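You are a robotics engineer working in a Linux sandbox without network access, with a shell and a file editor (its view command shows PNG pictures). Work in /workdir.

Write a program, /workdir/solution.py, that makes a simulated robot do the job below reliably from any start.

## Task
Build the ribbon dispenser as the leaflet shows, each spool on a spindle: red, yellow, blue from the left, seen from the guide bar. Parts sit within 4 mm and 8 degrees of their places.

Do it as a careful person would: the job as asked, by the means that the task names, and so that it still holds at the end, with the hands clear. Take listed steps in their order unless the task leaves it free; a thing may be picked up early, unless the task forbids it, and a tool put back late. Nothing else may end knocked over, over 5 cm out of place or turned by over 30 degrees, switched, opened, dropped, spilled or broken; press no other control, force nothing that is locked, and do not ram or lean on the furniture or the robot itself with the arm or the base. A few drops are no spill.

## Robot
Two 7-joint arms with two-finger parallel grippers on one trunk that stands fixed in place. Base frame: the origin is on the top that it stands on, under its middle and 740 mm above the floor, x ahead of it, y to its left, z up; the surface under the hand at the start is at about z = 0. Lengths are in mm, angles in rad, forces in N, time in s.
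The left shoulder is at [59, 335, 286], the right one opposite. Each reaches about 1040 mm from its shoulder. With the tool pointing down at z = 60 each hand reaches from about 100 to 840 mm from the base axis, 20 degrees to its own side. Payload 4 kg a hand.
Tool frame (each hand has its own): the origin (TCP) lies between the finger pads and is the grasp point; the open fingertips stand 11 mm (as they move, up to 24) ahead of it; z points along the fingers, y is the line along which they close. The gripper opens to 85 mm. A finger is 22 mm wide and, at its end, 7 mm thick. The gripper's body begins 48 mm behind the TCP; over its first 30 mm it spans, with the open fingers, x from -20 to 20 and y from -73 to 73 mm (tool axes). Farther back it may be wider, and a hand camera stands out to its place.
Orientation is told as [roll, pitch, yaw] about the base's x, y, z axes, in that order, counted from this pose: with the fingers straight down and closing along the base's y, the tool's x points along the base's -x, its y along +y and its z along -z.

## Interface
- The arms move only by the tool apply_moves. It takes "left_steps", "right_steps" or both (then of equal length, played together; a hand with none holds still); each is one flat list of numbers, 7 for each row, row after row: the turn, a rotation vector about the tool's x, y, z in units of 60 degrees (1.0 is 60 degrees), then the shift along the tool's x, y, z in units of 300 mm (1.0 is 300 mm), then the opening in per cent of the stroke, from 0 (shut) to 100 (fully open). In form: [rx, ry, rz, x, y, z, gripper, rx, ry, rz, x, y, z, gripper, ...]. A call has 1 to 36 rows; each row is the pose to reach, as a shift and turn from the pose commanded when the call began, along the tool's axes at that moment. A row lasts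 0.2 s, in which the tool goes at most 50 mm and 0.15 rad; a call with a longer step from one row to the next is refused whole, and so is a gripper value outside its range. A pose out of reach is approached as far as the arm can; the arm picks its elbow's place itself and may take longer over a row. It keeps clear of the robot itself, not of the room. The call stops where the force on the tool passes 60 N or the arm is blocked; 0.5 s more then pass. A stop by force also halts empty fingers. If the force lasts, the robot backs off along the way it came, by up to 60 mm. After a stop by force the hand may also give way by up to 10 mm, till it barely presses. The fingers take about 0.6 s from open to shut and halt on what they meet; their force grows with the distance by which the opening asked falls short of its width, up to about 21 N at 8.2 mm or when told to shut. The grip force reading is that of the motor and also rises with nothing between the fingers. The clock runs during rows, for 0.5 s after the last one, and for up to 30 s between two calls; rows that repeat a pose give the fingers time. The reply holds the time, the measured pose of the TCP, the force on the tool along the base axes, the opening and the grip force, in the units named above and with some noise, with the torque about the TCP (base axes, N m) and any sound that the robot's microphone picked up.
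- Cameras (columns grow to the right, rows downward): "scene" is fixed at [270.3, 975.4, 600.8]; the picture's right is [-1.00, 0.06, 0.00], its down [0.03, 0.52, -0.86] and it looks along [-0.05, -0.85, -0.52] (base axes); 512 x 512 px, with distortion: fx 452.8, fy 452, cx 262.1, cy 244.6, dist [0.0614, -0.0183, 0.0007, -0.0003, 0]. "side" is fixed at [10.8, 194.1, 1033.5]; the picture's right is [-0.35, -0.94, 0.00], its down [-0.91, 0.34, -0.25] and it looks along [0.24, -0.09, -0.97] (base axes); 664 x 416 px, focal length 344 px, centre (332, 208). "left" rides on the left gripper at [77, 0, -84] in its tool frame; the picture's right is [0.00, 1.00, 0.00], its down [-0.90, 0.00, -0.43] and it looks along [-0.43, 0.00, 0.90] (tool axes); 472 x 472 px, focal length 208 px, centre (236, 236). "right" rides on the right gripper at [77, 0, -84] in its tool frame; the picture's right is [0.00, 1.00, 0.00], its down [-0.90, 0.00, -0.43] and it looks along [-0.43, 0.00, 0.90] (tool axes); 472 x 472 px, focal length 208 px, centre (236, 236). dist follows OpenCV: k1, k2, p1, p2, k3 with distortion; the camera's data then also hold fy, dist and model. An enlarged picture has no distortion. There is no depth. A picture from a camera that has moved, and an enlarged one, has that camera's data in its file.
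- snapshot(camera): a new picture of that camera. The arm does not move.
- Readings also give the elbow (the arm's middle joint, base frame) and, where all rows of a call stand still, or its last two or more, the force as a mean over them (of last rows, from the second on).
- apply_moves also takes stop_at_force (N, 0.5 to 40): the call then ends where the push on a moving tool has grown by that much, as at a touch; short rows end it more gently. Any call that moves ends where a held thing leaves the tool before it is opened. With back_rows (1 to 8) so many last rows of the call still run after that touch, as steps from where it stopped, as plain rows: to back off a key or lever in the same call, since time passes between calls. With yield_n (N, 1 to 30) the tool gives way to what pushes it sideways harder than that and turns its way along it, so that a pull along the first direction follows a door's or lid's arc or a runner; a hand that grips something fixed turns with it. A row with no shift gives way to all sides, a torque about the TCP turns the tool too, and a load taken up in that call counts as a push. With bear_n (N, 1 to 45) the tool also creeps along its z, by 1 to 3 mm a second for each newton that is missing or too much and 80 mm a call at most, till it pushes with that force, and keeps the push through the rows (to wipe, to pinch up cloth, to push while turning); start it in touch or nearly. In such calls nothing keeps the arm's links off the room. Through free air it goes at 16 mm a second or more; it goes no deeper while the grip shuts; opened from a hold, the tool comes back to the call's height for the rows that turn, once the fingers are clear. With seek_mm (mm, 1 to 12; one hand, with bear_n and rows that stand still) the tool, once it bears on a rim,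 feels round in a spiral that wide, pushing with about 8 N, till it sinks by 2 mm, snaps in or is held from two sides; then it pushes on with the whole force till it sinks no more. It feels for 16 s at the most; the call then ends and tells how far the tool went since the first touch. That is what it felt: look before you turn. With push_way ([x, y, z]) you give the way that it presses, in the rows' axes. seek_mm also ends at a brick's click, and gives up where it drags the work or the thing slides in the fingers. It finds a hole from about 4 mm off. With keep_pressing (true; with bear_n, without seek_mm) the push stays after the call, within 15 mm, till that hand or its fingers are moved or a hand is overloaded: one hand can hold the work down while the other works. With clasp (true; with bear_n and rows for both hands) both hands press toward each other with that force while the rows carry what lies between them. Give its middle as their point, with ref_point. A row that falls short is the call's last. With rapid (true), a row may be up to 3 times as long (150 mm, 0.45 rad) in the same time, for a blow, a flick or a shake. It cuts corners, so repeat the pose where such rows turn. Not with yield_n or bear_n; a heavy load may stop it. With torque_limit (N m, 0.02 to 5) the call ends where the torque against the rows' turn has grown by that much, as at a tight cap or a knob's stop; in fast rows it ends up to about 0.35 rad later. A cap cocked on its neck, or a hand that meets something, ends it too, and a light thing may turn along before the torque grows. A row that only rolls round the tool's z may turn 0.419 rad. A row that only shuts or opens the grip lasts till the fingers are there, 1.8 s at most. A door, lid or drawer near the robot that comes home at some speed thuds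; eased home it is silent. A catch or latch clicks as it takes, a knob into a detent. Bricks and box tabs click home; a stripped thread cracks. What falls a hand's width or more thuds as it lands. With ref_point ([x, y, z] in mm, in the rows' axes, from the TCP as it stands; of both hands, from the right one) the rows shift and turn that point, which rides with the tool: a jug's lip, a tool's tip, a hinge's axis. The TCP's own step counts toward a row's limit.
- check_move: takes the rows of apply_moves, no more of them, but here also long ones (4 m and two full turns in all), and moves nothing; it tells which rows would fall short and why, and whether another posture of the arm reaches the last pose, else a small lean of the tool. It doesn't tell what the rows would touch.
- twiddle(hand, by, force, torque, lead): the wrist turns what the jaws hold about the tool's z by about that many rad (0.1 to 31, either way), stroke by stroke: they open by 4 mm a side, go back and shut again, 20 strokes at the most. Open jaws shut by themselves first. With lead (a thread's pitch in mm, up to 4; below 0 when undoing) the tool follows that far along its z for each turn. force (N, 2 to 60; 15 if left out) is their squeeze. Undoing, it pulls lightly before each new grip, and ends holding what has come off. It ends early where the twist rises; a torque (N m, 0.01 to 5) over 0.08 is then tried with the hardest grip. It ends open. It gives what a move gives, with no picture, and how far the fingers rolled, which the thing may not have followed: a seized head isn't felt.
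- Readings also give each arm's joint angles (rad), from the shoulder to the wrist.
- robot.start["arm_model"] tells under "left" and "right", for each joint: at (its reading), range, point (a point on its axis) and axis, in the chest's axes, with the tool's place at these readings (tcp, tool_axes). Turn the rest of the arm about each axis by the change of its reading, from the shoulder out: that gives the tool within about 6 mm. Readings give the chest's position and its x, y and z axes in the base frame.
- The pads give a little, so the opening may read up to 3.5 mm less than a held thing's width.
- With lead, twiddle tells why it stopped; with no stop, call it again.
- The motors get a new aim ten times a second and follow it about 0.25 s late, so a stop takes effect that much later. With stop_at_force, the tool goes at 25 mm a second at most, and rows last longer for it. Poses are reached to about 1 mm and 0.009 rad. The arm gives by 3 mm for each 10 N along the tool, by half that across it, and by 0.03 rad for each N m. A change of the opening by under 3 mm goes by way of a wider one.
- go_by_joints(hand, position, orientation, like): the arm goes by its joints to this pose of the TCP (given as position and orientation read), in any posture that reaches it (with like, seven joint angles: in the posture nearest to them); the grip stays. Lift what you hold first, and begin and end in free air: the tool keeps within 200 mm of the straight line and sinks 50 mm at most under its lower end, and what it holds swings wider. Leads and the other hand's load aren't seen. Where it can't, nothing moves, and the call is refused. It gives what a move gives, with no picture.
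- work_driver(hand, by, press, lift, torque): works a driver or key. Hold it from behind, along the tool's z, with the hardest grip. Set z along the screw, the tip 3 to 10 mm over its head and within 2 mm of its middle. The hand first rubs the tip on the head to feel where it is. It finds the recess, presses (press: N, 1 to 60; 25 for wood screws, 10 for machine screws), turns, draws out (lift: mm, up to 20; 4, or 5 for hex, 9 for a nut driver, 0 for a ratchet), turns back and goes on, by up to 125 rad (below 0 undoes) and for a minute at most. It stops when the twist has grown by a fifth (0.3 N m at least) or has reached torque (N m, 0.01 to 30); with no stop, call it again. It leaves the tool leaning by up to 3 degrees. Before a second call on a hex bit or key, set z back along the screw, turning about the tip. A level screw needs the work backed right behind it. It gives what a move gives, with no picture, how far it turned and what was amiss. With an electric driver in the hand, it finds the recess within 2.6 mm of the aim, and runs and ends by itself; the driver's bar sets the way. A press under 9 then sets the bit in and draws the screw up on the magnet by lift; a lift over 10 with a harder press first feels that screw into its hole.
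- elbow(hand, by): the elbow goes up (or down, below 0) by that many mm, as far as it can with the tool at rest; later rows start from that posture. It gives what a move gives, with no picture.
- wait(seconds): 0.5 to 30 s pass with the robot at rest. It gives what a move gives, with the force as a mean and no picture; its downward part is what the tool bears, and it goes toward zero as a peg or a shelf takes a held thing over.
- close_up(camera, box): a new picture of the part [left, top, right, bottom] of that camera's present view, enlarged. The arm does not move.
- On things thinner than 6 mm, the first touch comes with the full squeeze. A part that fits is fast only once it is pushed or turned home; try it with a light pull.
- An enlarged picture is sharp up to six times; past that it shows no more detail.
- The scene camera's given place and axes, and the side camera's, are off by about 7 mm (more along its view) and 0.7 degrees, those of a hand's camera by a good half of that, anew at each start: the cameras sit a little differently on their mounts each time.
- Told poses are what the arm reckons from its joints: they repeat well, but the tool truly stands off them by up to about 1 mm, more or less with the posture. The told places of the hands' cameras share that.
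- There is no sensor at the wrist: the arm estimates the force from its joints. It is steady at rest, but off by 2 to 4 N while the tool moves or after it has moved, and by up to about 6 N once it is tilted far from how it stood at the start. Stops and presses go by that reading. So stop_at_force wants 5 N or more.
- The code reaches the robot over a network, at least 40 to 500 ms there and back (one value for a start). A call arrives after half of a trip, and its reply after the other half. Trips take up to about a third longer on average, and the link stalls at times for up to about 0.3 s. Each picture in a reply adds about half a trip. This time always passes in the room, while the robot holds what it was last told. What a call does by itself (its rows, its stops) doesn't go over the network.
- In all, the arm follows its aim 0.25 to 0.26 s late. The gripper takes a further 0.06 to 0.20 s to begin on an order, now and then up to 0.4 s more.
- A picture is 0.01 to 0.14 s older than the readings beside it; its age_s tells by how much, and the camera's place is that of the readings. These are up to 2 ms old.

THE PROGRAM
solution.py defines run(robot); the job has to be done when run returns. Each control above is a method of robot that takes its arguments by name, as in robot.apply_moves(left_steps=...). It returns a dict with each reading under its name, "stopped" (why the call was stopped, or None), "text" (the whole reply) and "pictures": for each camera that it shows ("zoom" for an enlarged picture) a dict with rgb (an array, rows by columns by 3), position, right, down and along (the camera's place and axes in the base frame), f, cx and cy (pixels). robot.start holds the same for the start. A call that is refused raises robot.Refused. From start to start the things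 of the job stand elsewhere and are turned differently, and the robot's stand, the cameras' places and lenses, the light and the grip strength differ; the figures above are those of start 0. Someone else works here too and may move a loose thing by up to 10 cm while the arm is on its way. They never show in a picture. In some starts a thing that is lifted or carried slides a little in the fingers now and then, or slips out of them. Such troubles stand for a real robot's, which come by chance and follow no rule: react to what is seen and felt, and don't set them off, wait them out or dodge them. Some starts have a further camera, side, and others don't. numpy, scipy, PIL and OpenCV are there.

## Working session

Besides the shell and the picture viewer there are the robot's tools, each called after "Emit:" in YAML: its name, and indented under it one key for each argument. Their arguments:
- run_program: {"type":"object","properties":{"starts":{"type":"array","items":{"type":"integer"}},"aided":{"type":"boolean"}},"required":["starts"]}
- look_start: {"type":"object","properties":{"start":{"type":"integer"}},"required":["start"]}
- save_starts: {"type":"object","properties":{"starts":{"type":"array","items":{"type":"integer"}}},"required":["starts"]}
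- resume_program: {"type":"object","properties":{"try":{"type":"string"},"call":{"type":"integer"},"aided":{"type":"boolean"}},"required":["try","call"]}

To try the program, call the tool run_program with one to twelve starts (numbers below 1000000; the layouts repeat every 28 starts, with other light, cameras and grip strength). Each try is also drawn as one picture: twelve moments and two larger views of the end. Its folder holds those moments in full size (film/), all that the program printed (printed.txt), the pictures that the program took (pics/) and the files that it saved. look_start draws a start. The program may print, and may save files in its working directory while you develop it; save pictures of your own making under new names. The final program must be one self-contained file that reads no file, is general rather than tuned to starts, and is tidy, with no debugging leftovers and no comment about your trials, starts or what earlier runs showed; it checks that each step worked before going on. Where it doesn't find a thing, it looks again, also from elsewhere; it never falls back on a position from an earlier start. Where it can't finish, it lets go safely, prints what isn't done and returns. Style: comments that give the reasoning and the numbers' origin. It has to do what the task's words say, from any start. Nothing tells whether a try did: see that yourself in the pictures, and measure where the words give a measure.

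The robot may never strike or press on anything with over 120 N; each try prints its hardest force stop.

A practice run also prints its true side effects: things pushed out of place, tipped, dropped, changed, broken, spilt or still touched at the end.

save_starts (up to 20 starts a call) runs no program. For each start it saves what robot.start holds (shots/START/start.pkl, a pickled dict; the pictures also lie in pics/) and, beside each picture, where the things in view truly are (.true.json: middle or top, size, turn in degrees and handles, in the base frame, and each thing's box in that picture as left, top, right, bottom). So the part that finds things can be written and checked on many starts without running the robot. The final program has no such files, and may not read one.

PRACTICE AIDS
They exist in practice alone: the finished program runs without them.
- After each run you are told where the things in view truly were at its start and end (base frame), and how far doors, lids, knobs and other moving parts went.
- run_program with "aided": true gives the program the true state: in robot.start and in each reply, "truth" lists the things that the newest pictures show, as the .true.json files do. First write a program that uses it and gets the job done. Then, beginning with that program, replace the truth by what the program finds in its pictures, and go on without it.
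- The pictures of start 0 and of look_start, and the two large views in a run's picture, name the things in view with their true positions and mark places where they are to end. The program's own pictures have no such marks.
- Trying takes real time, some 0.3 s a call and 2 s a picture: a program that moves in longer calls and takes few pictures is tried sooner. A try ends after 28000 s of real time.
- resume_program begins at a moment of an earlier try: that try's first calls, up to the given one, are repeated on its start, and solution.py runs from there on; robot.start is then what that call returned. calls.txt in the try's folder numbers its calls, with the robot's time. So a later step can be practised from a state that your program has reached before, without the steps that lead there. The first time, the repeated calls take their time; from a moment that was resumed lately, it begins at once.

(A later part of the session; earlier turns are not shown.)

```bash
cd /workdir; wc -l src/*.py; cat src/70_job.py
```

```text
    11 src/05_dev.py
    84 src/10_geom.py
   346 src/20_shapes.py
   231 src/30_view.py
   175 src/35_find.py
   118 src/40_arm.py
   180 src/50_hand.py
   195 src/55_scene.py
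   200 src/58_grasp.py
   368 src/60_work.py
   518 src/70_job.py
  2426 total

# ----------------------------------------------------------------------------------------------
# Taking, carrying and letting go.
# ----------------------------------------------------------------------------------------------

BASE_DOUBT = (3, 3, 1, 0.004, 0.004, 0.03)
TOUCH, BUMP = 8.0, 12.0     # force stops (N), clear of the 2 to 4 N that the reading is off in motion
MOST_SETBACKS = 3           # after so many a load is set down, to be taken anew
CENTRED = 1.6               # a spindle this far off its spool's middle still fits between the cheeks


def spindle_offset(spool):
    return (inverse(spool.pose) @ spool.riders[0].pose)[0, 3]


def is_centred(spool):
    return bool(spool.riders) and abs(spindle_offset(spool)) < CENTRED


class Handler(Workplace):
    def descend(self, hand, path, target, look, **options):
        """Come in along the path to its last corner before target(), with a look at each corner."""
        for corner in path[::-1]:
            goal = shift(*corner) @ target()
            self.step(hand, goal, "coming down", step=20, rest=2, stop_at_force=BUMP, **options)
            hand.way_out.append(goal)
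            look()

    def leave(self, hand, path):
        hand.way_out = [shift(*corner) @ hand.aim for corner in path[::-1]]
        self.withdraw(hand)

    def check_spindle(self, hand, spool, seen):
        """Measure the spindle in the spool; `seen` is the spool with its pose in the base frame."""
        was_centred = is_centred(spool)
        spool.riders[0].pose = spool.pose @ shift(self.stick_out(hand, seen))
        if was_centred and not is_centred(spool):
            raise Trouble(f"the spindle has shifted in the {spool.name}")

    def come_to(self, plan):
        """Stop with the fingers just short of the part. Returns the tool's pose for the grasp."""
        _, hand, part, grasp, way = plan
        tool = inverse(part.pose) @ way.at
        self.go(hand, way.empty_posture)
        self.descend(hand, way.empty, lambda: part.pose @ tool, lambda: self.sight(hand, part),
                     opening=grasp.opening)
        return part.pose @ tool

    def take(self, plan):
        _, hand, part, grasp, way = plan
        note("take", part.name, hand.side, plan.cost, slant_of(way.at) / DEG, grasp.cost)
        hand.failures[grasp] += 0.5         # unless this gets to its end
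        at = self.come_to(plan)
        if grasp.plain and part.riders:
            self.check_spindle(hand, part, part)
        self.step(hand, at, f"reaching round the {part.name}", stop_at_force=BUMP)
        hand.grip(0)
        note("width", hand.width, twist_between(at, hand.pose))
        if abs(hand.width - grasp.width) > 4:       # the pads give by up to 3.5 mm
            hand.grip(grasp.opening)
            raise self.lose(part)
        hand.failures[grasp] -= 0.5
        if abs(part.pose[2, 0]) > 0.5:      # no spindle stays in a bore that is steeper than 30 degrees
            part.riders = []
        self.take_out(part)
        part.pose = at @ inverse(grasp.tool)        # the same place, in the frame that the grasp means
        part.move_to(inverse(hand.pose) @ part.pose)
        hand.load, hand.grasp, hand.setbacks = part, grasp, 0
        self.leave(hand, way.loaded)

    def centre_spindle(self, plan):
        """Pinch the spindle's ends: it slides in its bore sooner than the spool on what it lies on."""
        _, hand, spool, grasp, _ = plan
        note("centre", spool.name, hand.side, spindle_offset(spool), plan.cost)
        spindle, at = spool.riders[0], self.come_to(plan)
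        above = hand.aim
        self.step(hand, at, f"reaching round the {spool.name}", stop_at_force=BUMP)
        hand.grip(grasp.width - 8)
        felt = hand.width > grasp.width - 5
        note("pinch", hand.width)
        hand.grip(grasp.opening)
        self.step(hand, above, "drawing back")
        self.sight(hand, spool)
        spindle.pose = spool.pose @ shift((inverse(spool.pose) @ at)[0, 3])
        if not felt:
            raise self.lose(spindle)
        self.withdraw(hand)

    def sight_both(self, hand, anchor):
        """Load and anchor from one place: the camera's errors then cancel between them."""
        before = hand.load.pose
        if not self.measure_load(hand, known=len(hand.way_out) > 1):
            hand.setbacks = MOST_SETBACKS
            raise Trouble(f"the {hand.load.name} does not sit in the fingers as it should")
        moved, turned = apart(before, hand.load.pose)
        if moved > 3 or turned > 3 * DEG:
            raise Trouble(f"the {hand.load.name} has slid in the fingers")
        if anchor is not None:
            self.sight(hand, anchor, BASE_DOUBT)

    def bring(self, hand, anchor, way):
        """Carry the load to just before the way's end. Returns that end in the anchor's frame."""
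        seat = inverse(anchor.pose) @ way.at @ hand.load.pose
        self.go(hand, way.loaded_posture)
        self.descend(hand, way.loaded, lambda: anchor.pose @ seat @ inverse(hand.load.pose),
                     lambda: self.sight_both(hand, anchor))
        return seat

    def let_go(self, hand, way):
        part = hand.give_up_load()
        self.put_in(part)
        hand.grip(hand.grasp.release)
        self.leave(hand, way.empty)

    def spots(self, part, level):
        """Poses in which the part can be left: on its rest, or on the bare table, 25 mm from others."""
        if level == 0:
            yield from self.rest_seats(part)
        stance = STANCES[part.shape][level]
        x, y, _ = apply(stance, part.shape.corners).max(0) + 25
        ground = np.mgrid[-x:x:9j, -y:y:9j, 0:1].reshape(3, -1).T
        places = np.mgrid[-140:211:70, -420:421:70].reshape(2, -1).T
        for place, yaw in itertools.product(sorted(places, key=np.linalg.norm), np.arange(8) * np.pi / 4):
            pose = on_table(*MIDDLE[:2] + place, yaw)
            points = apply(pose, ground)
            if all(thing.distance(points + 5 * UP).min() > 0 for thing in self.others(part)) and self.bare(points):
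                yield pose @ stance

    def set_down(self, hand, way, seen):
        """Leave the load at the way's end. It may hang lower than is known, so touch has the last word."""
        note("set down", hand.load.name, seen, (way.at @ hand.load.pose)[:3, 3], slant_of(way.at) / DEG)
        spot, part = way.at @ hand.load.pose, hand.load
        self.go(hand, way.loaded_posture)
        hand.way_out = [hand.aim]
        if seen:
            self.sight_both(hand, None)
        goal = spot @ inverse(part.pose)
        self.step(hand, shift(*way.loaded[-1]) @ goal, "lining up")
        for corner in [*way.loaded[-2::-1], -0.7 * UP]:
            if hand.move(shift(*corner) @ goal, step=10, stop_at_force=TOUCH):
                break
        if hand.dropped():
            raise Trouble(f"the {part.name} has left the fingers")
        self.let_go(hand, way)
        if not (seen and self.measure(hand, part)):
            raise self.lose(part)

    def miss(self, hand, anchor, seat):
        """By how much the load is off its seat, along the anchor's axes."""
        return (inverse(anchor.pose) @ hand.pose @ hand.load.pose)[:3, 3] - seat[:3, 3]

    def lower(self, hand, seat):
        """Lower the load into its seat in the base, from where it is still free of the rim.

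        The clearances are a few tenths of a mm, so where it lands on the rim the hand feels round.
        """
        goal = self.base.pose @ seat @ inverse(hand.load.pose)
        self.step(hand, shift(z=hand.aim[2, 3] - goal[2, 3]) @ goal, "lining up", rest=1)
        why = hand.move(shift(z=-0.7) @ goal, step=5, stop_at_force=TOUCH)
        note("lower", why, self.miss(hand, self.base, seat), hand.force)
        if not hand.dropped() and self.miss(hand, self.base, seat)[2] > 2.5:
            self.measure_load(hand, known=True)     # it may be down already, having slid on the way
        if not hand.dropped() and self.miss(hand, self.base, seat)[2] > 2.5:
            why = hand.follow([hand.aim] * 2, bear_n=10, seek_mm=3, push_way=(-hand.aim[2, :3]).tolist())
            hand.aim = hand.pose
            hand.way_out.append(shift(z=hand.way_out[-1][2, 3] - hand.aim[2, 3]) @ hand.aim)
            note("seek", why, self.miss(hand, self.base, seat), hand.force)
        if hand.dropped() or self.miss(hand, self.base, seat)[2] > 2.5:
            raise Trouble(f"the {hand.load.name} does not go into its place")

    def thread(self, hand, spool, seat, way):
        """Put the spindle so far into the spool that its weight is in the bore, and let go.

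        The spool slides on its rails at a touch, most of all where the spindle lifts it. So the
        spindle goes in a little low, in short stages, with a look at the spool after each.
        """
        start, low = spool.pose, 0.2
        out = start[:3, 0] * np.sign(start[:3, 0] @ way.loaded[0])
        home = start @ frame(seat[:3, :3]) @ inverse(hand.load.pose)

        def pushed():
            return (start[:3, 3] - spool.pose[:3, 3]) @ out

        def to_go():
            return (hand.held()[0].pose[:3, 3] - spool.pose[:3, 3]) @ out

        self.step(hand, shift(*40 * out - low * UP) @ home, "lining up", rest=1)
        while to_go() > 14:
            before = pushed()
            goal = shift(*(max(to_go() - 9.5, 12) - before) * out - low * UP) @ home
            self.step(hand, goal, "threading", step=3, stop_at_force=TOUCH, rest=2)
            if not self.measure(hand, spool, BASE_DOUBT, 10):
                raise self.lose(spool)
            note("thread", to_go(), pushed(), self.miss(hand, spool, np.eye(4)), hand.force)
            if pushed() > 8:
                raise Trouble(f"the spindle does not go into the {spool.name}")
            low += 0.3 * (pushed() - before > 3)
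        spool.riders = [hand.give_up_load()]
        self.put_in(spool.riders[0])
        hand.grip(hand.grasp.release)
        self.step(hand, shift(*(END_HOLD + 3) * out) @ hand.aim, "drawing back", step=10)
        self.push_home(hand, spool, frame(seat[:3, :3]) @ hand.grasp.tool)

    def push_home(self, hand, spool, tool):
        """Push the loose spindle to the middle with shut fingers; `tool` would hold it there."""
        side = np.sign(tool[0, 3])
        hand.grip(0)
        for _ in range(3):
            goal = spool.pose @ shift((END_HOLD + 0.7) * side) @ tool     # 0.7 mm: it tends to go too far
            self.step(hand, goal, "pushing the spindle home", step=3, stop_at_force=TOUCH, rest=2)
            if not self.measure(hand, spool, BASE_DOUBT, 6):
                raise self.lose(spool)
            self.check_spindle(hand, spool, spool)
            if spindle_offset(spool) * side < 1:
                break
        self.withdraw(hand)


# ----------------------------------------------------------------------------------------------
# The job, in the leaflet's order: four cheeks, the red, yellow and blue spool, the guide bar.
# What to do next follows from where the things are, so after a mishap it simply goes on.
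# ----------------------------------------------------------------------------------------------

CHEEK_SEATS = [shift(x, 0, SLOT_FLOOR) for x in SLOT_X]
SEATS = {**{SPOOLS[colour]: shift(x, AXLE_Y, AXLE_Z - BORE_PLAY) for colour, x in BAY_X.items()},
         BAR: shift(0, BAR_Y, BAR_Z)}
# The bar is let go 7 mm deep in the notches, tipped forward: so the hind finger clears the spool.
BAR_RELEASE = shift(0, BAR_Y, 49) @ turn(x=8 * DEG) @ shift(z=9.9)
MOST_OFF, MOST_TILT = 3.0, 6 * DEG      # the task's 4 mm and 8 degrees, less the error of measuring
DETOUR, UNREACHABLE = 10.0, 100.0       # costs of a part that has to be set down on the way, or can't go
MOST_ACTIONS = 70                       # 23 do the job if nothing goes wrong

Goal = collections.namedtuple("Goal", "anchor seats how")


def sits_at(part, pose):
    """Whether the part is within the tolerances of this pose, or of one that is the same to it."""
    off = np.linalg.norm(part.middle - apply(pose, part.shape.middle))
    if part.shape in ROUND:
        tilt = np.arcsin(min(1.0, np.linalg.norm(np.cross(part.pose[:3, 0], pose[:3, 0]))))
    else:
        tilt = min(apart(part.pose, same)[1] for same in same_poses(part.shape, pose))
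    return off < MOST_OFF and tilt < MOST_TILT


class Builder(Handler):
    def __init__(self, robot):
        super().__init__(robot)
        self.free_slots = list(CHEEK_SEATS)
        self.troubles = 0           # in a row
        self.upper_parts = []       # the spools and the bar, in the order in which they go in

    def unplaced(self):
        return [part for part in self.upper_parts
                if part not in self.scene.things or not sits_at(part, self.base.pose @ SEATS[part.shape])]

    def take_stock(self):
        """A cheek in its slot counts as a part of the base from then on."""
        for cheek, seat in itertools.product(self.named("cheek"), self.free_slots):
            if sits_at(cheek, self.base.pose @ seat):
                self.take_out(cheek)
                self.base.shape = self.base.shape.joined([(CHEEK, seat)])
                self.free_slots = [free for free in self.free_slots if free is not seat]
        self.sort_riders()

    def goal(self, shape):
        if shape is CHEEK:
            return Goal(self.base, self.free_slots, PUT)
        if shape is SPINDLE:
            return Goal(self.unplaced()[0], [np.eye(4)], THREAD)
        return Goal(self.base, [BAR_RELEASE if shape is BAR else SEATS[shape]], PUT)

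    def hiding_places(self, thing):
        seats = self.free_slots if thing.shape is CHEEK else [SEATS[thing.shape]] if thing.shape in SEATS else []
        return super().hiding_places(thing) + [self.base.pose @ seat for seat in seats]

    def needs_spindle(self, part):
        return part.shape in SPOOLS.values() and not is_centred(part)

    def due(self):
        """The shape of the part that goes in next."""
        if self.free_slots:
            return CHEEK
        part = self.unplaced()[0]
        return SPINDLE if part.shape in SPOOLS.values() and not part.riders else part.shape

    def ready(self, part):
        return part.shape is self.due() and not self.needs_spindle(part)

    def loose_parts(self):
        unplaced = self.unplaced()
        fixed = [thing for part in self.upper_parts for thing in (part.riders if part in unplaced else part.family())]
        return [thing for thing in self.others(*fixed) if thing.shape in STANCES]

    # ---- planning ----

    def direct_plans(self, parts, goal):
        """(cost, plan, seat) for the parts, shared out over the seats at the least cost in all."""
        targets = [goal.anchor.pose @ seat for seat in goal.seats]
        plans = [best_plans(self.scene, self.hands, part, targets, goal.how) for part in parts]
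        costs = np.array([[DETOUR if plan is None else plan.cost for plan in row] for row in plans])
        pairs = sorted(zip(*linear_sum_assignment(costs)), key=lambda pair: costs[pair])
        return [(costs[row, column], plans[row][column], goal.seats[column]) for row, column in pairs]

    def spindle_plan(self, spool, pose):
        """A plan to bring a spindle into the spool at this pose, or to centre the one in it; or None."""
        if not spool.riders:
            return next(holds(self.scene, self.hands, Thing("spindle", SPINDLE, pose), pose, THREAD), None)
        offset = spindle_offset(spool)
        pose = pose @ shift(offset - np.clip(offset, -15, 15))      # the jaws span no more: it takes two goes
        ways = [(hand, best_way(self.scene, hand, spool, pose, CENTRING, TAKE)) for hand in self.hands]
        plans = [Plan(way.cost, hand, spool, CENTRING, way) for hand, way in ways if way]
        return min(plans, key=lambda plan: plan.cost, default=None)

    def onward(self, part, level):
        """Hands and grasps that can bring the part on from this stance: to a better one, or to its place."""
        if level:
            return [(hand, grasp) for grasp in GRASPS[part.shape] if grasp.level < level for hand in self.hands]
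        anchor, seats, how = self.goal(part.shape)
        return [(plan.hand, plan.grasp) for seat in seats for plan in itertools.islice(
            holds(self.scene, self.hands, part, anchor.pose @ seat, how), 12)]

    def way_to_spot(self, hand, part, grasp, anywhere=False):
        """The way to leave the part where it can be taken up for its next step, or None."""
        onward = None if anywhere or grasp.level is None else self.onward(part, grasp.level)
        if grasp.level is None or onward == []:
            return None
        for spot in itertools.islice(self.spots(part, grasp.level), 150):
            way = best_way(self.scene, hand, part, spot, grasp, PUT)
            if way is not None and (anywhere or (
                    any(best_way(self.scene, taker, part, spot, hold, TAKE) for taker, hold in onward)
                    and (grasp.level or not self.needs_spindle(part) or self.spindle_plan(part, spot)))):
                return way
        return None

    def choose_front(self):
        """Both long sides of the base are alike, so the front is the one that suits the hands best."""
        def cost_of(parts):
            goal = self.goal(parts[0].shape)
            return sum(cost if plan or any(holds(self.scene, self.hands, parts[0], self.base.pose @ seat, PUT))
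                       else UNREACHABLE for cost, plan, seat in self.direct_plans(parts, goal))

        def cost(pose):
            things, self.base.pose = self.scene.things, pose
            total = cost_of(self.named("cheek"))
            self.scene.things = self.others(*self.named("cheek"))
            self.base.shape = BASE.joined([(CHEEK, seat) for seat in CHEEK_SEATS])
            total += sum(cost_of([part]) for part in self.upper_parts)
            self.scene.things, self.base.shape = things, BASE
            note("front", total)
            return total

        self.base.pose = min([self.base.pose @ turn(z=flip) for flip in FLIPS], key=cost)

    # ---- the actions ----

    def fetch(self):
        """Take the part that is due, so that it can go straight to its place if that is possible.

        Before it comes what has fallen onto the base, or a spool that is awkward to get a spindle into.
        """
        loose = self.loose_parts()
        parts = [part for part in loose if self.base.distance(apply(part.pose, part.shape.filling), 3).min() < 3]
        if not (parts or self.free_slots) and self.needs_spindle(spool := self.unplaced()[0]):
            plan = self.spindle_plan(spool, spool.pose)
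            if plan is not None and spool.riders:
                return self.centre_spindle(plan)
            parts = [spool] * (plan is None)
        parts = parts or [part for part in loose if part.shape is self.due()]
        if ready := [part for part in parts if self.ready(part)]:
            _, plan, seat = self.direct_plans(ready, self.goal(ready[0].shape))[0]
            if plan is not None:
                self.free_slots.sort(key=lambda free: free is not seat)
                return self.take(plan)
        for anywhere, part in itertools.product((False, True), parts):
            for plan in itertools.islice(holds(self.scene, self.hands, part, part.pose, TAKE), 4):
                if self.way_to_spot(plan.hand, part, plan.grasp, anywhere):
                    return self.take(plan)
        raise Hopeless(f"no hand can bring the {parts[0].name} to its place")

    def put_aside(self, hand, anywhere=False):
        """Set the load down, to be taken anew. If it hangs too askew for that, go by how it was taken."""
        part = hand.load
        attempts = [(True, anywhere), (True, True)] * self.measure_load(hand, known=False) + [(False, True)]
        for seen, anywhere in dict.fromkeys(attempts):
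            if not seen:
                part.move_to(inverse(hand.grasp.tool))
            if way := self.way_to_spot(hand, part, hand.grasp.as_held(part), anywhere):
                return self.set_down(hand, way, seen)
        raise Hopeless(f"there is no place to set the {part.name} down")

    def deliver(self, hand):
        """Bring the load to its place; if that can't be done as it is held, set it down."""
        part, grasp = hand.load, hand.grasp.as_held(hand.load)
        anchor, seats, how = self.goal(part.shape)
        ways = (best_way(self.scene, hand, part, anchor.pose @ seat, grasp, how) for seat in seats)
        hopeful = grasp.plain and self.ready(part) and hand.setbacks < MOST_SETBACKS
        way = next(filter(None, ways), None) if hopeful else None
        if way is None:
            return self.put_aside(hand)
        hand.setbacks += 1      # unless this gets to its end
        seat = self.bring(hand, anchor, way)
        if how == THREAD:
            return self.thread(hand, anchor, seat, way)
        if part.riders:
            # The spindle has 0.9 mm of play between the cheeks' ribs, the spool 2 mm between the cheeks.
            self.check_spindle(hand, part, hand.held()[0])
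            seat = seat @ shift(-np.clip(spindle_offset(part), -1.2, 1.2))
        self.lower(hand, seat)
        self.let_go(hand, way)
        self.confirm(hand, part, seat if part.shape is CHEEK else SEATS[part.shape])

    def confirm(self, hand, part, seat):
        """Look whether the part that was let go shows in its seat."""
        hand.move(hand.aim, rest=1)
        part.move_to(min(same_poses(part.shape, self.base.pose @ seat), key=lambda pose: apart(pose, part.pose)[1]))
        self.base.riders.append(part)
        view = hand.look(np.vstack([part.bounds(8), self.base.bounds()]))
        self.measure(hand, self.base, BASE_DOUBT, view=view)
        fit = fit_edges(part.shape, part.pose, [view], (0.5, 0.5, 0.2, 0.01, 0.01, 0.01), self.others(part))
        note("seated", part.name, round(fit.support, 2), fit.count, twist_between(part.pose, fit.pose) * (1, 1, 1, 1e3, 1e3, 1e3))
        if fit.support < 0.75:
            raise self.lose(part)
        hand.failures.clear()
        hand.other.failures.clear()

    def inspect(self):
        """Measure every part from three sides, with the hand clear of the dispenser."""
        views = self.look_down_on(self.base.middle, 220, self.base)
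        fit = fit_edges(self.base.shape, self.base.pose, views, BASE_DOUBT, self.others(self.base), slide_twists(5, 0.04))
        note("inspect base", round(fit.support, 2), fit.count)
        if fit.support < GOOD_SUPPORT:
            raise self.lose(self.base)
        self.base.move_to(fit.pose)
        cheeks = [Thing("cheek", CHEEK, self.base.pose @ seat) for seat in CHEEK_SEATS]
        parts = [Thing("base", BASE, self.base.pose), *cheeks, *self.upper_parts]
        for part in parts[1:]:
            pose = part.pose
            others = [other for other in parts if other is not part]
            fit, raised = (fit_edges(part.shape, shift(z=height) @ pose, views, (1.5, 1.5, 1.5, 0.03, 0.03, 0.03),
                                     others, [(0, 0, height, 0, 0, 0)]) for height in (0, 4))
            fit = raised if raised.support > fit.support + 0.04 else fit
            part.move_to(fit.pose)
            note("inspect", part.name, round(fit.support, 2), fit.count, twist_between(pose, fit.pose) * (1, 1, 1, 1e3, 1e3, 1e3))
            if part in cheeks and not (fit.support > GOOD_SUPPORT and sits_at(part, pose)):
                raise Hopeless("a cheek does not sit right in its slot")
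            if fit.support < GOOD_SUPPORT:
                raise self.lose(part)

    def recover(self):
        for hand in self.hands:
            if hand.dropped():
                self.missing.append(hand.give_up_load())
                hand.grip(hand.grasp.release)
            self.withdraw(hand)

    def act(self):
        """Do what comes next. Returns whether the dispenser is finished."""
        self.recover()
        if self.missing:
            self.look_again(self.missing[0].middle)
        elif self.troubles > 1:     # something may stand where it is not known to
            self.look_again(min(self.hands, key=Hand.parked).pose[:3, 3])
        self.take_stock()
        if self.holder():
            self.deliver(self.holder())
        elif self.free_slots or self.unplaced():
            self.fetch()
        else:
            self.inspect()
            return not self.unplaced()
        return False

    def build(self):
        self.survey()
        self.upper_parts = [self.named(name)[0] for name in [*(f"{colour} spool" for colour in BAY_X), "bar"]]
        self.choose_front()
        for _ in range(MOST_ACTIONS):
            try:
                if self.act():
                    return
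                self.troubles = 0
            except Trouble as trouble:
                self.troubles += 1
                note("TROUBLE", trouble)
                print(f"Trouble: {trouble}.")
        raise Hopeless("too much went wrong")

    def wind_up(self):
        """Get the hands out from between the things, and leave a load on something firm."""
        with contextlib.suppress(Trouble, Hopeless):
            self.recover()
            if hand := self.holder():
                self.put_aside(hand, anywhere=True)
        if hand := self.holder():
            above = hand.aim
            hand.move(shift(z=-above[2, 3]) @ above, stop_at_force=TOUCH)
            hand.give_up_load()
            hand.grip(hand.grasp.release)
            hand.move(above)

    def not_done(self):
        if not self.upper_parts:
            return "nothing is built"
        names = [f"{len(self.free_slots)} of the cheeks"] * bool(self.free_slots)
        names += [f"the {part.name}" for part in self.unplaced()]
        return "not in place: " + (", ".join(names) or "nothing that was seen")


def run(robot):
    builder = Builder(robot)
    try:
        builder.build()
        print("The dispenser is built.")
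    except (Trouble, Hopeless) as trouble:
        note("END", trouble)
        builder.wind_up()
        print(f"Not finished, as {trouble}; {builder.not_done()}.")
```

```bash
cd /workdir; cat src/58_grasp.py src/55_scene.py
```

```text
# ----------------------------------------------------------------------------------------------
# Grasps, and choosing the hand and the grasp for a step.
# ----------------------------------------------------------------------------------------------

CARRY_HEIGHT = CLUTTER_HEIGHT + 15      # of a load's underside
LEANS = np.array([0, 6, -6, 12, -12, 20, -20, 28, -28, 36, -36, 45, -45, 54, -54]) * DEG
ROLLS = np.r_[LEANS, np.arange(75, 286, 30) * DEG]
RIGHTING_LEANS = np.array([45, -45, 36, -36, 54, -54, 0]) * DEG
STEEPEST = 60 * DEG     # beyond this slant the wrist comes too near the table
FLIPS = (0.0, np.pi)
END_HOLD = 6.5          # how much of a spindle is between the pads

Plan = collections.namedtuple("Plan", "cost hand part grasp pick")


def same_poses(shape, pose):
    """All poses in which the part looks as it does in this one."""
    if shape in ROUND:
        return [levelled(pose) @ turn(x=roll) @ turn(z=flip) for roll in ROLLS for flip in FLIPS]
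    return [pose @ turn(x=roll) @ turn(z=flip) for roll in FLIPS for flip in FLIPS][:4 if shape is BAR else 1]


def slant_of(tool):
    return np.arccos(np.clip(-tool[2, 2], -1, 1))


class Grasp:
    """The tool's pose in the part's frame, the width held, the openings to come with and to let go."""

    def __init__(self, shape, cost, tool, width, opening, release, plain=True):
        self.shape, self.cost, self.tool = shape, cost, tool
        self.width, self.opening, self.release = width, opening, release
        self.plain = plain      # fit for building with; the others only fetch and right a fallen part

    def empty_width(self, how):
        return self.opening if how == TAKE else self.release

    def as_held(self, load):
        return Grasp(self.shape, 0.0, inverse(load.pose), self.width, self.opening, self.release, self.plain)

    def level(self):
        """The first of the STANCES in which a part that is held so can be left; None if in none."""
        fingers = hand_shape(round(self.width)).corners
        for level, stance in enumerate(STANCES[self.shape]):
            for same in same_poses(self.shape, stance):
                tool = same @ self.tool
                if slant_of(tool) < STEEPEST and (self.plain or apply(tool, fingers)[:, 2].min() > -1):
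                    return level
        return None


def pinch(point, behind_tips, width, yaw, lean=0.0):
    """The tool that closes to this width on a point, that far behind the fingertips.

    At yaw 0 it closes along y. It leans about its closing line.
    """
    return shift(*point) @ turn(z=yaw) @ TOOL_DOWN @ turn(y=lean) @ shift(z=behind_tips - tip_ahead(width))


def low_grasp(shape, level, cost, x, y, width, yaw, lean=0.0):
    """For a part in this stance: the pads' lowest corners close on (x, y), 1 mm over the table."""
    tool = pinch((x, y, 1), 0, width, yaw, lean) @ shift(PAD_HALF_WIDTH * np.sign(lean))
    return Grasp(shape, cost, inverse(STANCES[shape][level]) @ tool, width,
                 min(width + 12, STROKE), width + 8, plain=False)


def cheek_grasps():
    # Across the thickness, 29 mm deep, so that the knuckles clear the next cheek. Best is over
    # the centre of mass; the back and the slope serve where something stands close.
    for cost, point in ((0.0, (0, 4, 58)), (0.8, (0, 29, 54)), (1.2, (0, -12, 48))):
        for lean, flip in itertools.product(LEANS, FLIPS):
            yield Grasp(CHEEK, cost, pinch(point, 13, 14, np.pi / 2 + flip, lean), 14, 28, 23)
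    for lean, flip in itertools.product(np.array([90, -90, 135, -135]) * DEG, FLIPS):     # on an edge, or upside down
        yield Grasp(CHEEK, 1.0, pinch((0, 4, 33), -15, 14, np.pi / 2 + flip, lean), 14, 28, 23, plain=False)
    # Lying flat it is too wide (84) for the jaws, but not too high. The back and the slope make
    # a wedge, good only for lifting it out of a corner.
    for (level, top), flip in itertools.product(((3, -1), (4, 1)), FLIPS):
        for lean in RIGHTING_LEANS:
            yield low_grasp(CHEEK, level, 0.0, 0, 6, 74, np.pi / 2 + flip, lean)
        yield low_grasp(CHEEK, level, 2.0, 21 * top, 10.7, 62.5, flip)


def spindle_grasps():
    # By the last 6.5 mm of an end, which overhangs the rest by 8.5 mm. A deep hold survives a
    # slide; on the bare table the fingertips can reach only 4.5 mm under the axis. For threading
    # the spindle has to point to the camera's side, or the fingers would hide the spool.
    point = (21.5 - END_HOLD + PAD_HALF_WIDTH, 0, 0)
    for (cost, depth), flip in itertools.product(((0.0, 16), (0.5, 10), (1.0, 4.5)), FLIPS):
        yield Grasp(SPINDLE, cost, pinch(point, depth, 12, flip), 12, 24, 19, plain=not flip)
    for lean in RIGHTING_LEANS:
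        yield low_grasp(SPINDLE, 0, 0.0, 8 * np.sign(lean), 0, 12, 0, lean)
    for y in (0, 7, -7):        # from end to end, where it has rolled against something
        yield low_grasp(SPINDLE, 0, abs(y) / 10, 0, y, 43, np.pi / 2)


def spool_grasps(shape):
    # Across the ribbon, from rim to rim. Where the hand has to come from far to the side, only
    # a shallow hold keeps the lower finger off the rails.
    for (cost, depth), lean in itertools.product(((0.0, 18), (0.6, 8)), LEANS[[0, 3, 4, 5, 6]]):
        yield Grasp(shape, cost + 5 * abs(lean), pinch((0, 0, 0), depth, 56, 0, lean), 56, 65, 62)
    for lean in RIGHTING_LEANS:
        yield low_grasp(shape, 1, 0.0, 0, 0, 56, 0, lean)
    # Across the flanges, over the spindle.
    yield Grasp(shape, 0.5, pinch((0, 0, 19), 10, 30, np.pi / 2), 30, 40, 37, plain=False)


def bar_grasps():
    # At its middle. Between bar and spool a finger fits only if it holds just the top 6 mm.
    for (cost, height), lean in itertools.product(((0.0, -2.0), (0.5, 6.9)), LEANS[:7]):
        yield Grasp(BAR, cost + 4 * abs(lean), pinch((0, 0, height), 3, 7.6, 0, lean), 7.6, 24, 11)
    # No hold that a lying bar offers can roll it upright at the table, so it is stood on its end
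    # in between. The hand leans toward the nearer end, which keeps its camera off the bar.
    for (level, width), lean in itertools.product(((0, 7.6), (2, 19.8)), RIGHTING_LEANS):
        for x in (0, 30, 55) if lean else (0, 30, -30, 55, -55):
            yield low_grasp(BAR, level, abs(x) / 40, x * (np.sign(lean) or 1), 0, width, 0, lean)


# Not a hold: the jaws shut on both ends of a spool's spindle, and so put it in the middle.
CENTRING = Grasp(SPINDLE, 0.0, pinch((0, 0, 0), 12, 43, np.pi / 2), 43, STROKE, STROKE)
GRASPS = {CHEEK: list(cheek_grasps()), SPINDLE: list(spindle_grasps()), BAR: list(bar_grasps()),
          **{shape: list(spool_grasps(shape)) for shape in SPOOLS.values()}}


def way_to(scene, hand, part, pose, grasp, how):
    """The way to the part when it is at this pose: empty along the fingers, loaded straight up.

    A spindle goes into its spool lengthwise. Next to the mast the way up may slant away from it,
    or a part may first be drawn out from under its bracket.
    """
    at, shape = pose @ grasp.tool, part.shape
    width = grasp.empty_width(how)
    lowest = min(apply(pose, shape.corners)[:, 2].min(), apply(at, hand_shape(width).corners)[:, 2].min())
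    if lowest < -3:
        return None
    if how == THREAD:
        empty = loaded = [37 * np.sign(grasp.tool[0, 3]) * pose[:3, 0]]
    else:
        depth = tip_ahead(width) - apply(inverse(grasp.tool), shape.corners)[:, 2].min()
        empty = [-at[:3, 2] * min(depth + 10, 60)]
        loaded = [(50 if how == PUT and shape in SPOOLS.values() else 20) * UP]
    top, paths = (CARRY_HEIGHT - lowest) * UP, []
    if np.hypot(*pose[:2, 3]) < 170:
        away = unit(pose[:3, 3] * (1, 1, 0) + (40, 0, 0))
        paths += [(empty, loaded, top + 50 * away)]
        paths += [(empty, [30 * away + 3 * UP], top + 50 * away)] * (how == TAKE)
    for empty, loaded, top in [(empty, loaded, top), *paths]:
        way = scene.way(hand, part, grasp, how, at,
                        *([*path, path[-1] * (1, 1, 0) + top] for path in (empty, loaded)))
        if way is not None:
            return way
    return None


def best_way(scene, hand, part, pose, grasp, how):
    """The cheapest way over all poses that are the same to the part; upright tools are cheap."""
    best = None
    for same in sorted(same_poses(part.shape, pose), key=lambda same: slant_of(same @ grasp.tool)):
        cost = 2 * slant_of(same @ grasp.tool)
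        if cost > 2 * STEEPEST or (best is not None and cost >= best.cost):
            break
        if how == THREAD:       # the fingers end up behind the spindle, pushing
            same = same @ shift(END_HOLD * np.sign(grasp.tool[0, 3]))
        way = way_to(scene, hand, part, same, grasp, how)
        if way is not None and (best is None or cost + way.cost < best.cost):
            best = way._replace(cost=cost + way.cost)
    return best


def choices(hands, part, pose, plain=True):
    """(own cost, least cost of a way, hand, grasp) for the part at this pose, cheapest first."""
    found, alike = [], np.array(same_poses(part.shape, pose))
    for hand, grasp in itertools.product(hands, GRASPS[part.shape]):
        if grasp.plain or not plain:
            cost = grasp.cost + 0.3 * hand.parked() + hand.failures[grasp]
            cost += 0 if grasp.plain else 3 + 4 * grasp.level
            found.append((cost, 2 * min(map(slant_of, alike @ grasp.tool)), hand, grasp))
    return sorted(found, key=lambda choice: choice[0] + 2 * choice[1])


def holds(scene, hands, part, pose, how):
    """Yield a Plan for each hand and grasp that serves for the part at this pose, the plain ones first."""
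    for cost, _, hand, grasp in choices(hands, part, pose, how != TAKE):
        way = best_way(scene, hand, part, pose, grasp, how)
        if way is not None:
            yield Plan(cost + way.cost, hand, part, grasp, way)


def best_plans(scene, hands, part, targets, how):
    """For each target pose the cheapest way to take the part and bring it there, or None."""
    best = [None] * len(targets)
    for cost, least, hand, grasp in choices(hands, part, part.pose):
        hopeful = [k for k, plan in enumerate(best) if plan is None or plan.cost > cost + 2 * least]
        pick = best_way(scene, hand, part, part.pose, grasp, TAKE) if hopeful else None
        for k in hopeful if pick else []:
            place = best_way(scene, hand, part, targets[k], grasp, how)
            if place is not None and (best[k] is None or cost + pick.cost + place.cost < best[k].cost):
                best[k] = Plan(cost + pick.cost + place.cost, hand, part, grasp, pick)
    return best

# ----------------------------------------------------------------------------------------------
# What stands where, and ways for the arms between it. The robot keeps clear of itself but not
# of the room, so every move is checked here first.
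# ----------------------------------------------------------------------------------------------

ARM_MARGIN = 6.0        # on top of the balls, which are a little larger than the links
TRAVEL_MARGIN = 16.0    # round the fingers and their load, between the places of work
AMPLE = 20.0            # more room than this is no better
CLUTTER_HEIGHT = 110.0  # of the tallest loose things, the gift boxes; all travel goes over it
NEAREST, FARTHEST = 255.0, 690.0    # how far from its column a hand can hang straight down

TAKE, PUT, THREAD = "take", "put", "thread"     # what a hand comes to a part for

Way = collections.namedtuple("Way", "cost at empty loaded empty_posture loaded_posture")


def ball_gaps(points, balls):
    return (cdist(points, balls[:, :3]) - balls[:, 3]).min(1, initial=np.inf)


def outline(width=STROKE / 2, load=None):
    """Sparse points on the fingers and on what they hold (a Thing in the tool frame)."""
    points = sparse_hand_points(round(width))
    return points if load is None else np.vstack([points, apply(load.pose, load.shape.sparse_filling)])


class Scene:
    def __init__(self):
        self.things = []
        self.clutter = LEAFLET.corners[:, 2].max()      # the height of what may stand about unseen
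        self.fence = UNFENCED

    def fence_in(self, views, hands):
        """Where the table shows no wall stands, so the arms stay within the outline of what showed."""
        points = [hand.arm.shoulder[:2] + (x, y) for hand in hands for x in (-130, 130) for y in (-100, 100)]
        points += [corner[:2] for thing in self.things for corner in thing.bounds()]
        for view in views:
            table = (hue_names(view) == "table") & ~view.blocked
            table &= view.rgb[..., 1] > 0.7 * np.median(view.rgb[..., 1][table])   # dark grey is bluish too
            rows, columns = np.nonzero(cv2.erode(table.astype(np.uint8), np.ones((7, 7), np.uint8))[::4, ::4])
            rays = np.c_[(4 * np.c_[columns, rows] - view.centre) / view.f, np.ones(len(rows))] @ view.camera[:3, :3].T
            rays = rays[rays[:, 2] < -0.3]
            points += list(view.eye[:2] - rays[:, :2] * view.eye[2] / rays[:, 2:])
        self.fence = ConvexHull(points).equations

    def gaps(self, centres, radii, fixed, spared, floor):
        """Room round each ball or point, up to AMPLE. `fixed` are the balls of the other arm."""
        low, high = centres.min(0), centres.max(0)
        reach = radii.max() + AMPLE

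        def near(middles, sizes):
            return np.linalg.norm(np.clip(middles, low, high) - middles, axis=-1) < sizes + reach

        gaps = np.minimum(centres[:, 2] - floor, reach)
        for a, b, c in self.fence[(box_corners(low, high)[:, :2] @ self.fence[:, :2].T + self.fence[:, 2]).max(0) > -reach]:
            gaps = np.minimum(gaps, -(a * centres[:, 0] + b * centres[:, 1] + c))
        # From the robot's own parts, the fingers too keep the arm's margin.
        extra = np.maximum(ARM_MARGIN - radii, 0)
        for thing in [MAST, *self.things]:
            if thing not in spared and near(thing.middle, thing.shape.radius):
                gaps = np.minimum(gaps, thing.distance(centres, reach) - extra * (thing is MAST))
        return np.minimum(gaps, ball_gaps(centres, fixed[near(fixed[:, :3], fixed[:, 3])]) - extra) - radii

    def arm_room(self, hand, postures, other=None, floor=0.0):
        """The least room in mm beyond the margin; other is the other arm's posture, if not its present one."""
        arm = hand.arm
        balls, radii, moving = arm.balls(postures), arm.radii + ARM_MARGIN, arm.link_of > 1
        least = self.gaps(balls[:, moving].reshape(-1, 3), np.tile(radii[moving], len(postures)),
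                          hand.other.balls(other), (), floor).min()
        far_end, near_end = arm.link_of > 5, arm.link_of < 4
        own = np.linalg.norm(balls[:, far_end, None] - balls[:, None, near_end], axis=3)
        return min(least, AMPLE, (own - radii[far_end, None] - arm.radii[near_end]).min())

    def hand_room(self, hand, tools, points, margin, spared=(), other=None, floor=0.0):
        """The same for points that ride with the tool; they also keep clear of the hand's own column."""
        centres = (points @ tools[:, :3, :3].transpose(0, 2, 1) + tools[:, None, :3, 3]).reshape(-1, 3)
        fixed = np.vstack([hand.other.balls(other), hand.arm.column])
        return self.gaps(centres, np.full(1, margin), fixed, spared, floor).min()

    def room(self, hand, postures, points, margin, other=None, floor=0.0):
        return min(self.arm_room(hand, postures, other, floor),
                   self.hand_room(hand, hand.arm.tools(postures), points, margin, (), other, floor))

    def way(self, hand, part, grasp, how, at, empty, loaded):
        """How the hand can come to the part with its tool at the pose `at` and leave it, or None.

        empty and loaded are the corners of the two paths, as shifts from `at` out to free air.
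        The cost grows as the room to obstacles and to the joints' ends gets scarce. The other
        arm is taken to be parked.
        """
        corners = np.array([*empty[::-1], np.zeros(3), *loaded])
        legs = [np.linspace(a, b, int(np.linalg.norm(b - a) / 15) + 2) for a, b in zip(corners, corners[1:])]
        poses = np.tile(at, (sum(map(len, legs)), 1, 1))
        poses[:, :3, 3] += np.vstack(legs)
        turning_point = sum(map(len, legs[:len(empty)]))
        parked = hand.other.park
        for swivel in SWIVELS:
            postures, spare = hand.arm.solve(poses, np.full(len(poses), swivel))
            if spare.min() < 0.04 or np.abs(np.diff(postures, axis=0)).max() > 0.4:
                WHY.append("ik")  #dev
                continue
            wide = self.arm_room(hand, postures, parked)
            if wide >= 0:
                break
            WHY.append("arm%.0f" % wide)  #dev
        else:
            return None
        room = functools.partial(self.hand_room, hand, other=parked)
        load, width = Thing(part.name, part.shape, inverse(grasp.tool)), grasp.empty_width(how)
        body, own = apply(load.pose, load.shape.sparse_filling), part.family()
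        # A part may be lifted off whatever it touches, but be put only on what is made to bear it.
        seats = [thing for thing in self.things if thing.distance(apply(at, body), 4).min() < 4 and (
            how == TAKE or thing.shape.core in CARRIERS or (how == THREAD and thing.shape in ROUND))]
        if (room(poses[:1], outline(width), TRAVEL_MARGIN) < 0
                or room(poses[-1:], outline(load=load), TRAVEL_MARGIN, own) < 0
                or room(poses[turning_point:], body, 3, seats + own, floor=-7) < 0
                or room(poses[:turning_point + 2], hand_points(round(width)), 0.5, [part], floor=-1) < 0
                or room(poses[turning_point:], hand_points(round(grasp.width)), 0.5, own, floor=-1) < 0):
            WHY.append("fingers %.1f %.1f %.1f %.1f %.1f" % (room(poses[:1], outline(width), TRAVEL_MARGIN), room(poses[-1:], outline(load=load), TRAVEL_MARGIN, own), room(poses[turning_point:], body, 3, seats + own, floor=-7), room(poses[:turning_point + 2], hand_points(round(width)), 0.5, [part], floor=-1), room(poses[turning_point:], hand_points(round(grasp.width)), 0.5, own, floor=-1)))  #dev
            return None
        cost = abs(swivel) + 1 - wide / AMPLE + max(0.0, 1 - spare.min() / 0.25)
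        return Way(cost, at, empty, loaded, postures[0], postures[-1])

    def stepping_stones(self, hand, ends):
        """Postures to go by: the ends raised or drawn in and out, and rings round the column."""
        arm, poses = hand.arm, []
        tools = arm.tools(ends)
        for tool in tools:
            outward = unit((tool[:3, 3] - arm.shoulder) * (1, 1, 0))
            poses += [shift(*(out * outward + up * UP)) @ tool
                      for out in (0, 70, -70) for up in (0, 70, 160) if out or up]
        stones, slack = arm.solve(np.array(poses), np.zeros(len(poses)))
        stones = list(stones[slack > 0])
        for radius, height in ((290, 260), (400, 260), (300, 420), (230, 520)):
            ring = hand.hanging_posture(radius, height)
            for azimuth, wrist in itertools.product(np.arange(-150, 151, 30) * DEG, ends[:, 6]):
                stones.append(np.r_[azimuth * arm.signs[0], ring[1:6], wrist])
        if hand.load is None or not hand.load.riders:
            return stones
        # A loose spindle creeps out of a bore that slopes by 12 degrees, so the spool is kept level.
        tools = arm.tools(np.array([*stones, *np.linspace(*ends, 9)[1:-1]]))
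        bores = (tools @ hand.load.pose)[:, :3, 0]
        tools[:, :3, :3] = about(unit(np.cross(UP, bores)), np.arcsin(bores[:, 2])) @ tools[:, :3, :3]
        level, slack = arm.solve(tools, np.zeros(len(tools)))
        return stones + list(level[slack > 0])

    def route(self, hand, goal, tilt=4 * DEG):
        """Postures that lead to the goal, with a clear straight line in joint space between them.

        On the way a spool may tilt by so much more than at the ends.
        """
        points = outline(hand.width, hand.load)
        ends = np.array([hand.posture, goal])
        room = functools.partial(self.room, hand, points=points, margin=TRAVEL_MARGIN,
                                 floor=self.clutter + ARM_MARGIN - TRAVEL_MARGIN)
        # An end that is already closer than the margin may stay that close, but no closer.
        least, steepest = min(0.0, room(ends) - 2), hand.bore_slope(ends) + tilt

        def clear(a, b):
            if any(np.abs(np.r_[a, b] - leg).max() < 0.1 for leg in hand.refused):
                return False
            sweep = np.abs(b - a) @ (700, 700, 500, 600, 300, 330, 130)     # mm for each rad, at most
            postures = np.linspace(a, b, int(sweep / 30) + 3)
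            tools = hand.arm.tools(postures)
            track = tools[:, :3, 3]
            # What go_by_joints accepts, with some room: 200 mm off the line, 50 mm under its end.
            if np.linalg.norm(track - np.linspace(track[0], track[-1], len(track)), axis=1).max() > 150:
                return False
            if track[:, 2].min() < min(track[0, 2], track[-1, 2]) - 35:
                return False
            return hand.bore_slope(postures) <= steepest and room(postures) >= least

        if clear(*ends):
            return [goal]
        stones = [stone for stone in self.stepping_stones(hand, ends) if hand.bore_slope(stone[None]) < steepest]
        nodes = np.array([*ends, *(stone for stone in stones if room(stone[None]) > 0)])
        lengths, checked = cdist(nodes, nodes) + 0.5, set()
        for _ in range(300):        # the shortest way, with its legs checked only when it uses them
            total, before = dijkstra(lengths, indices=1, return_predecessors=True)
            if np.isinf(total[0]):
                break
            path = [0]
            while path[-1] != 1:
                path.append(before[path[-1]])
            for a, b in zip(path, path[1:]):
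                if (a, b) not in checked and not clear(nodes[a], nodes[b]):
                    lengths[a, b] = lengths[b, a] = 0       # no leg
                    break
                checked.add((a, b))
            else:
                return list(nodes[path[1:]])
        if hand.load is not None and hand.load.riders and tilt < 10 * DEG:
            return self.route(hand, goal, 2 * tilt)
        raise Trouble(f"no clear way for the {hand.side} hand")
```

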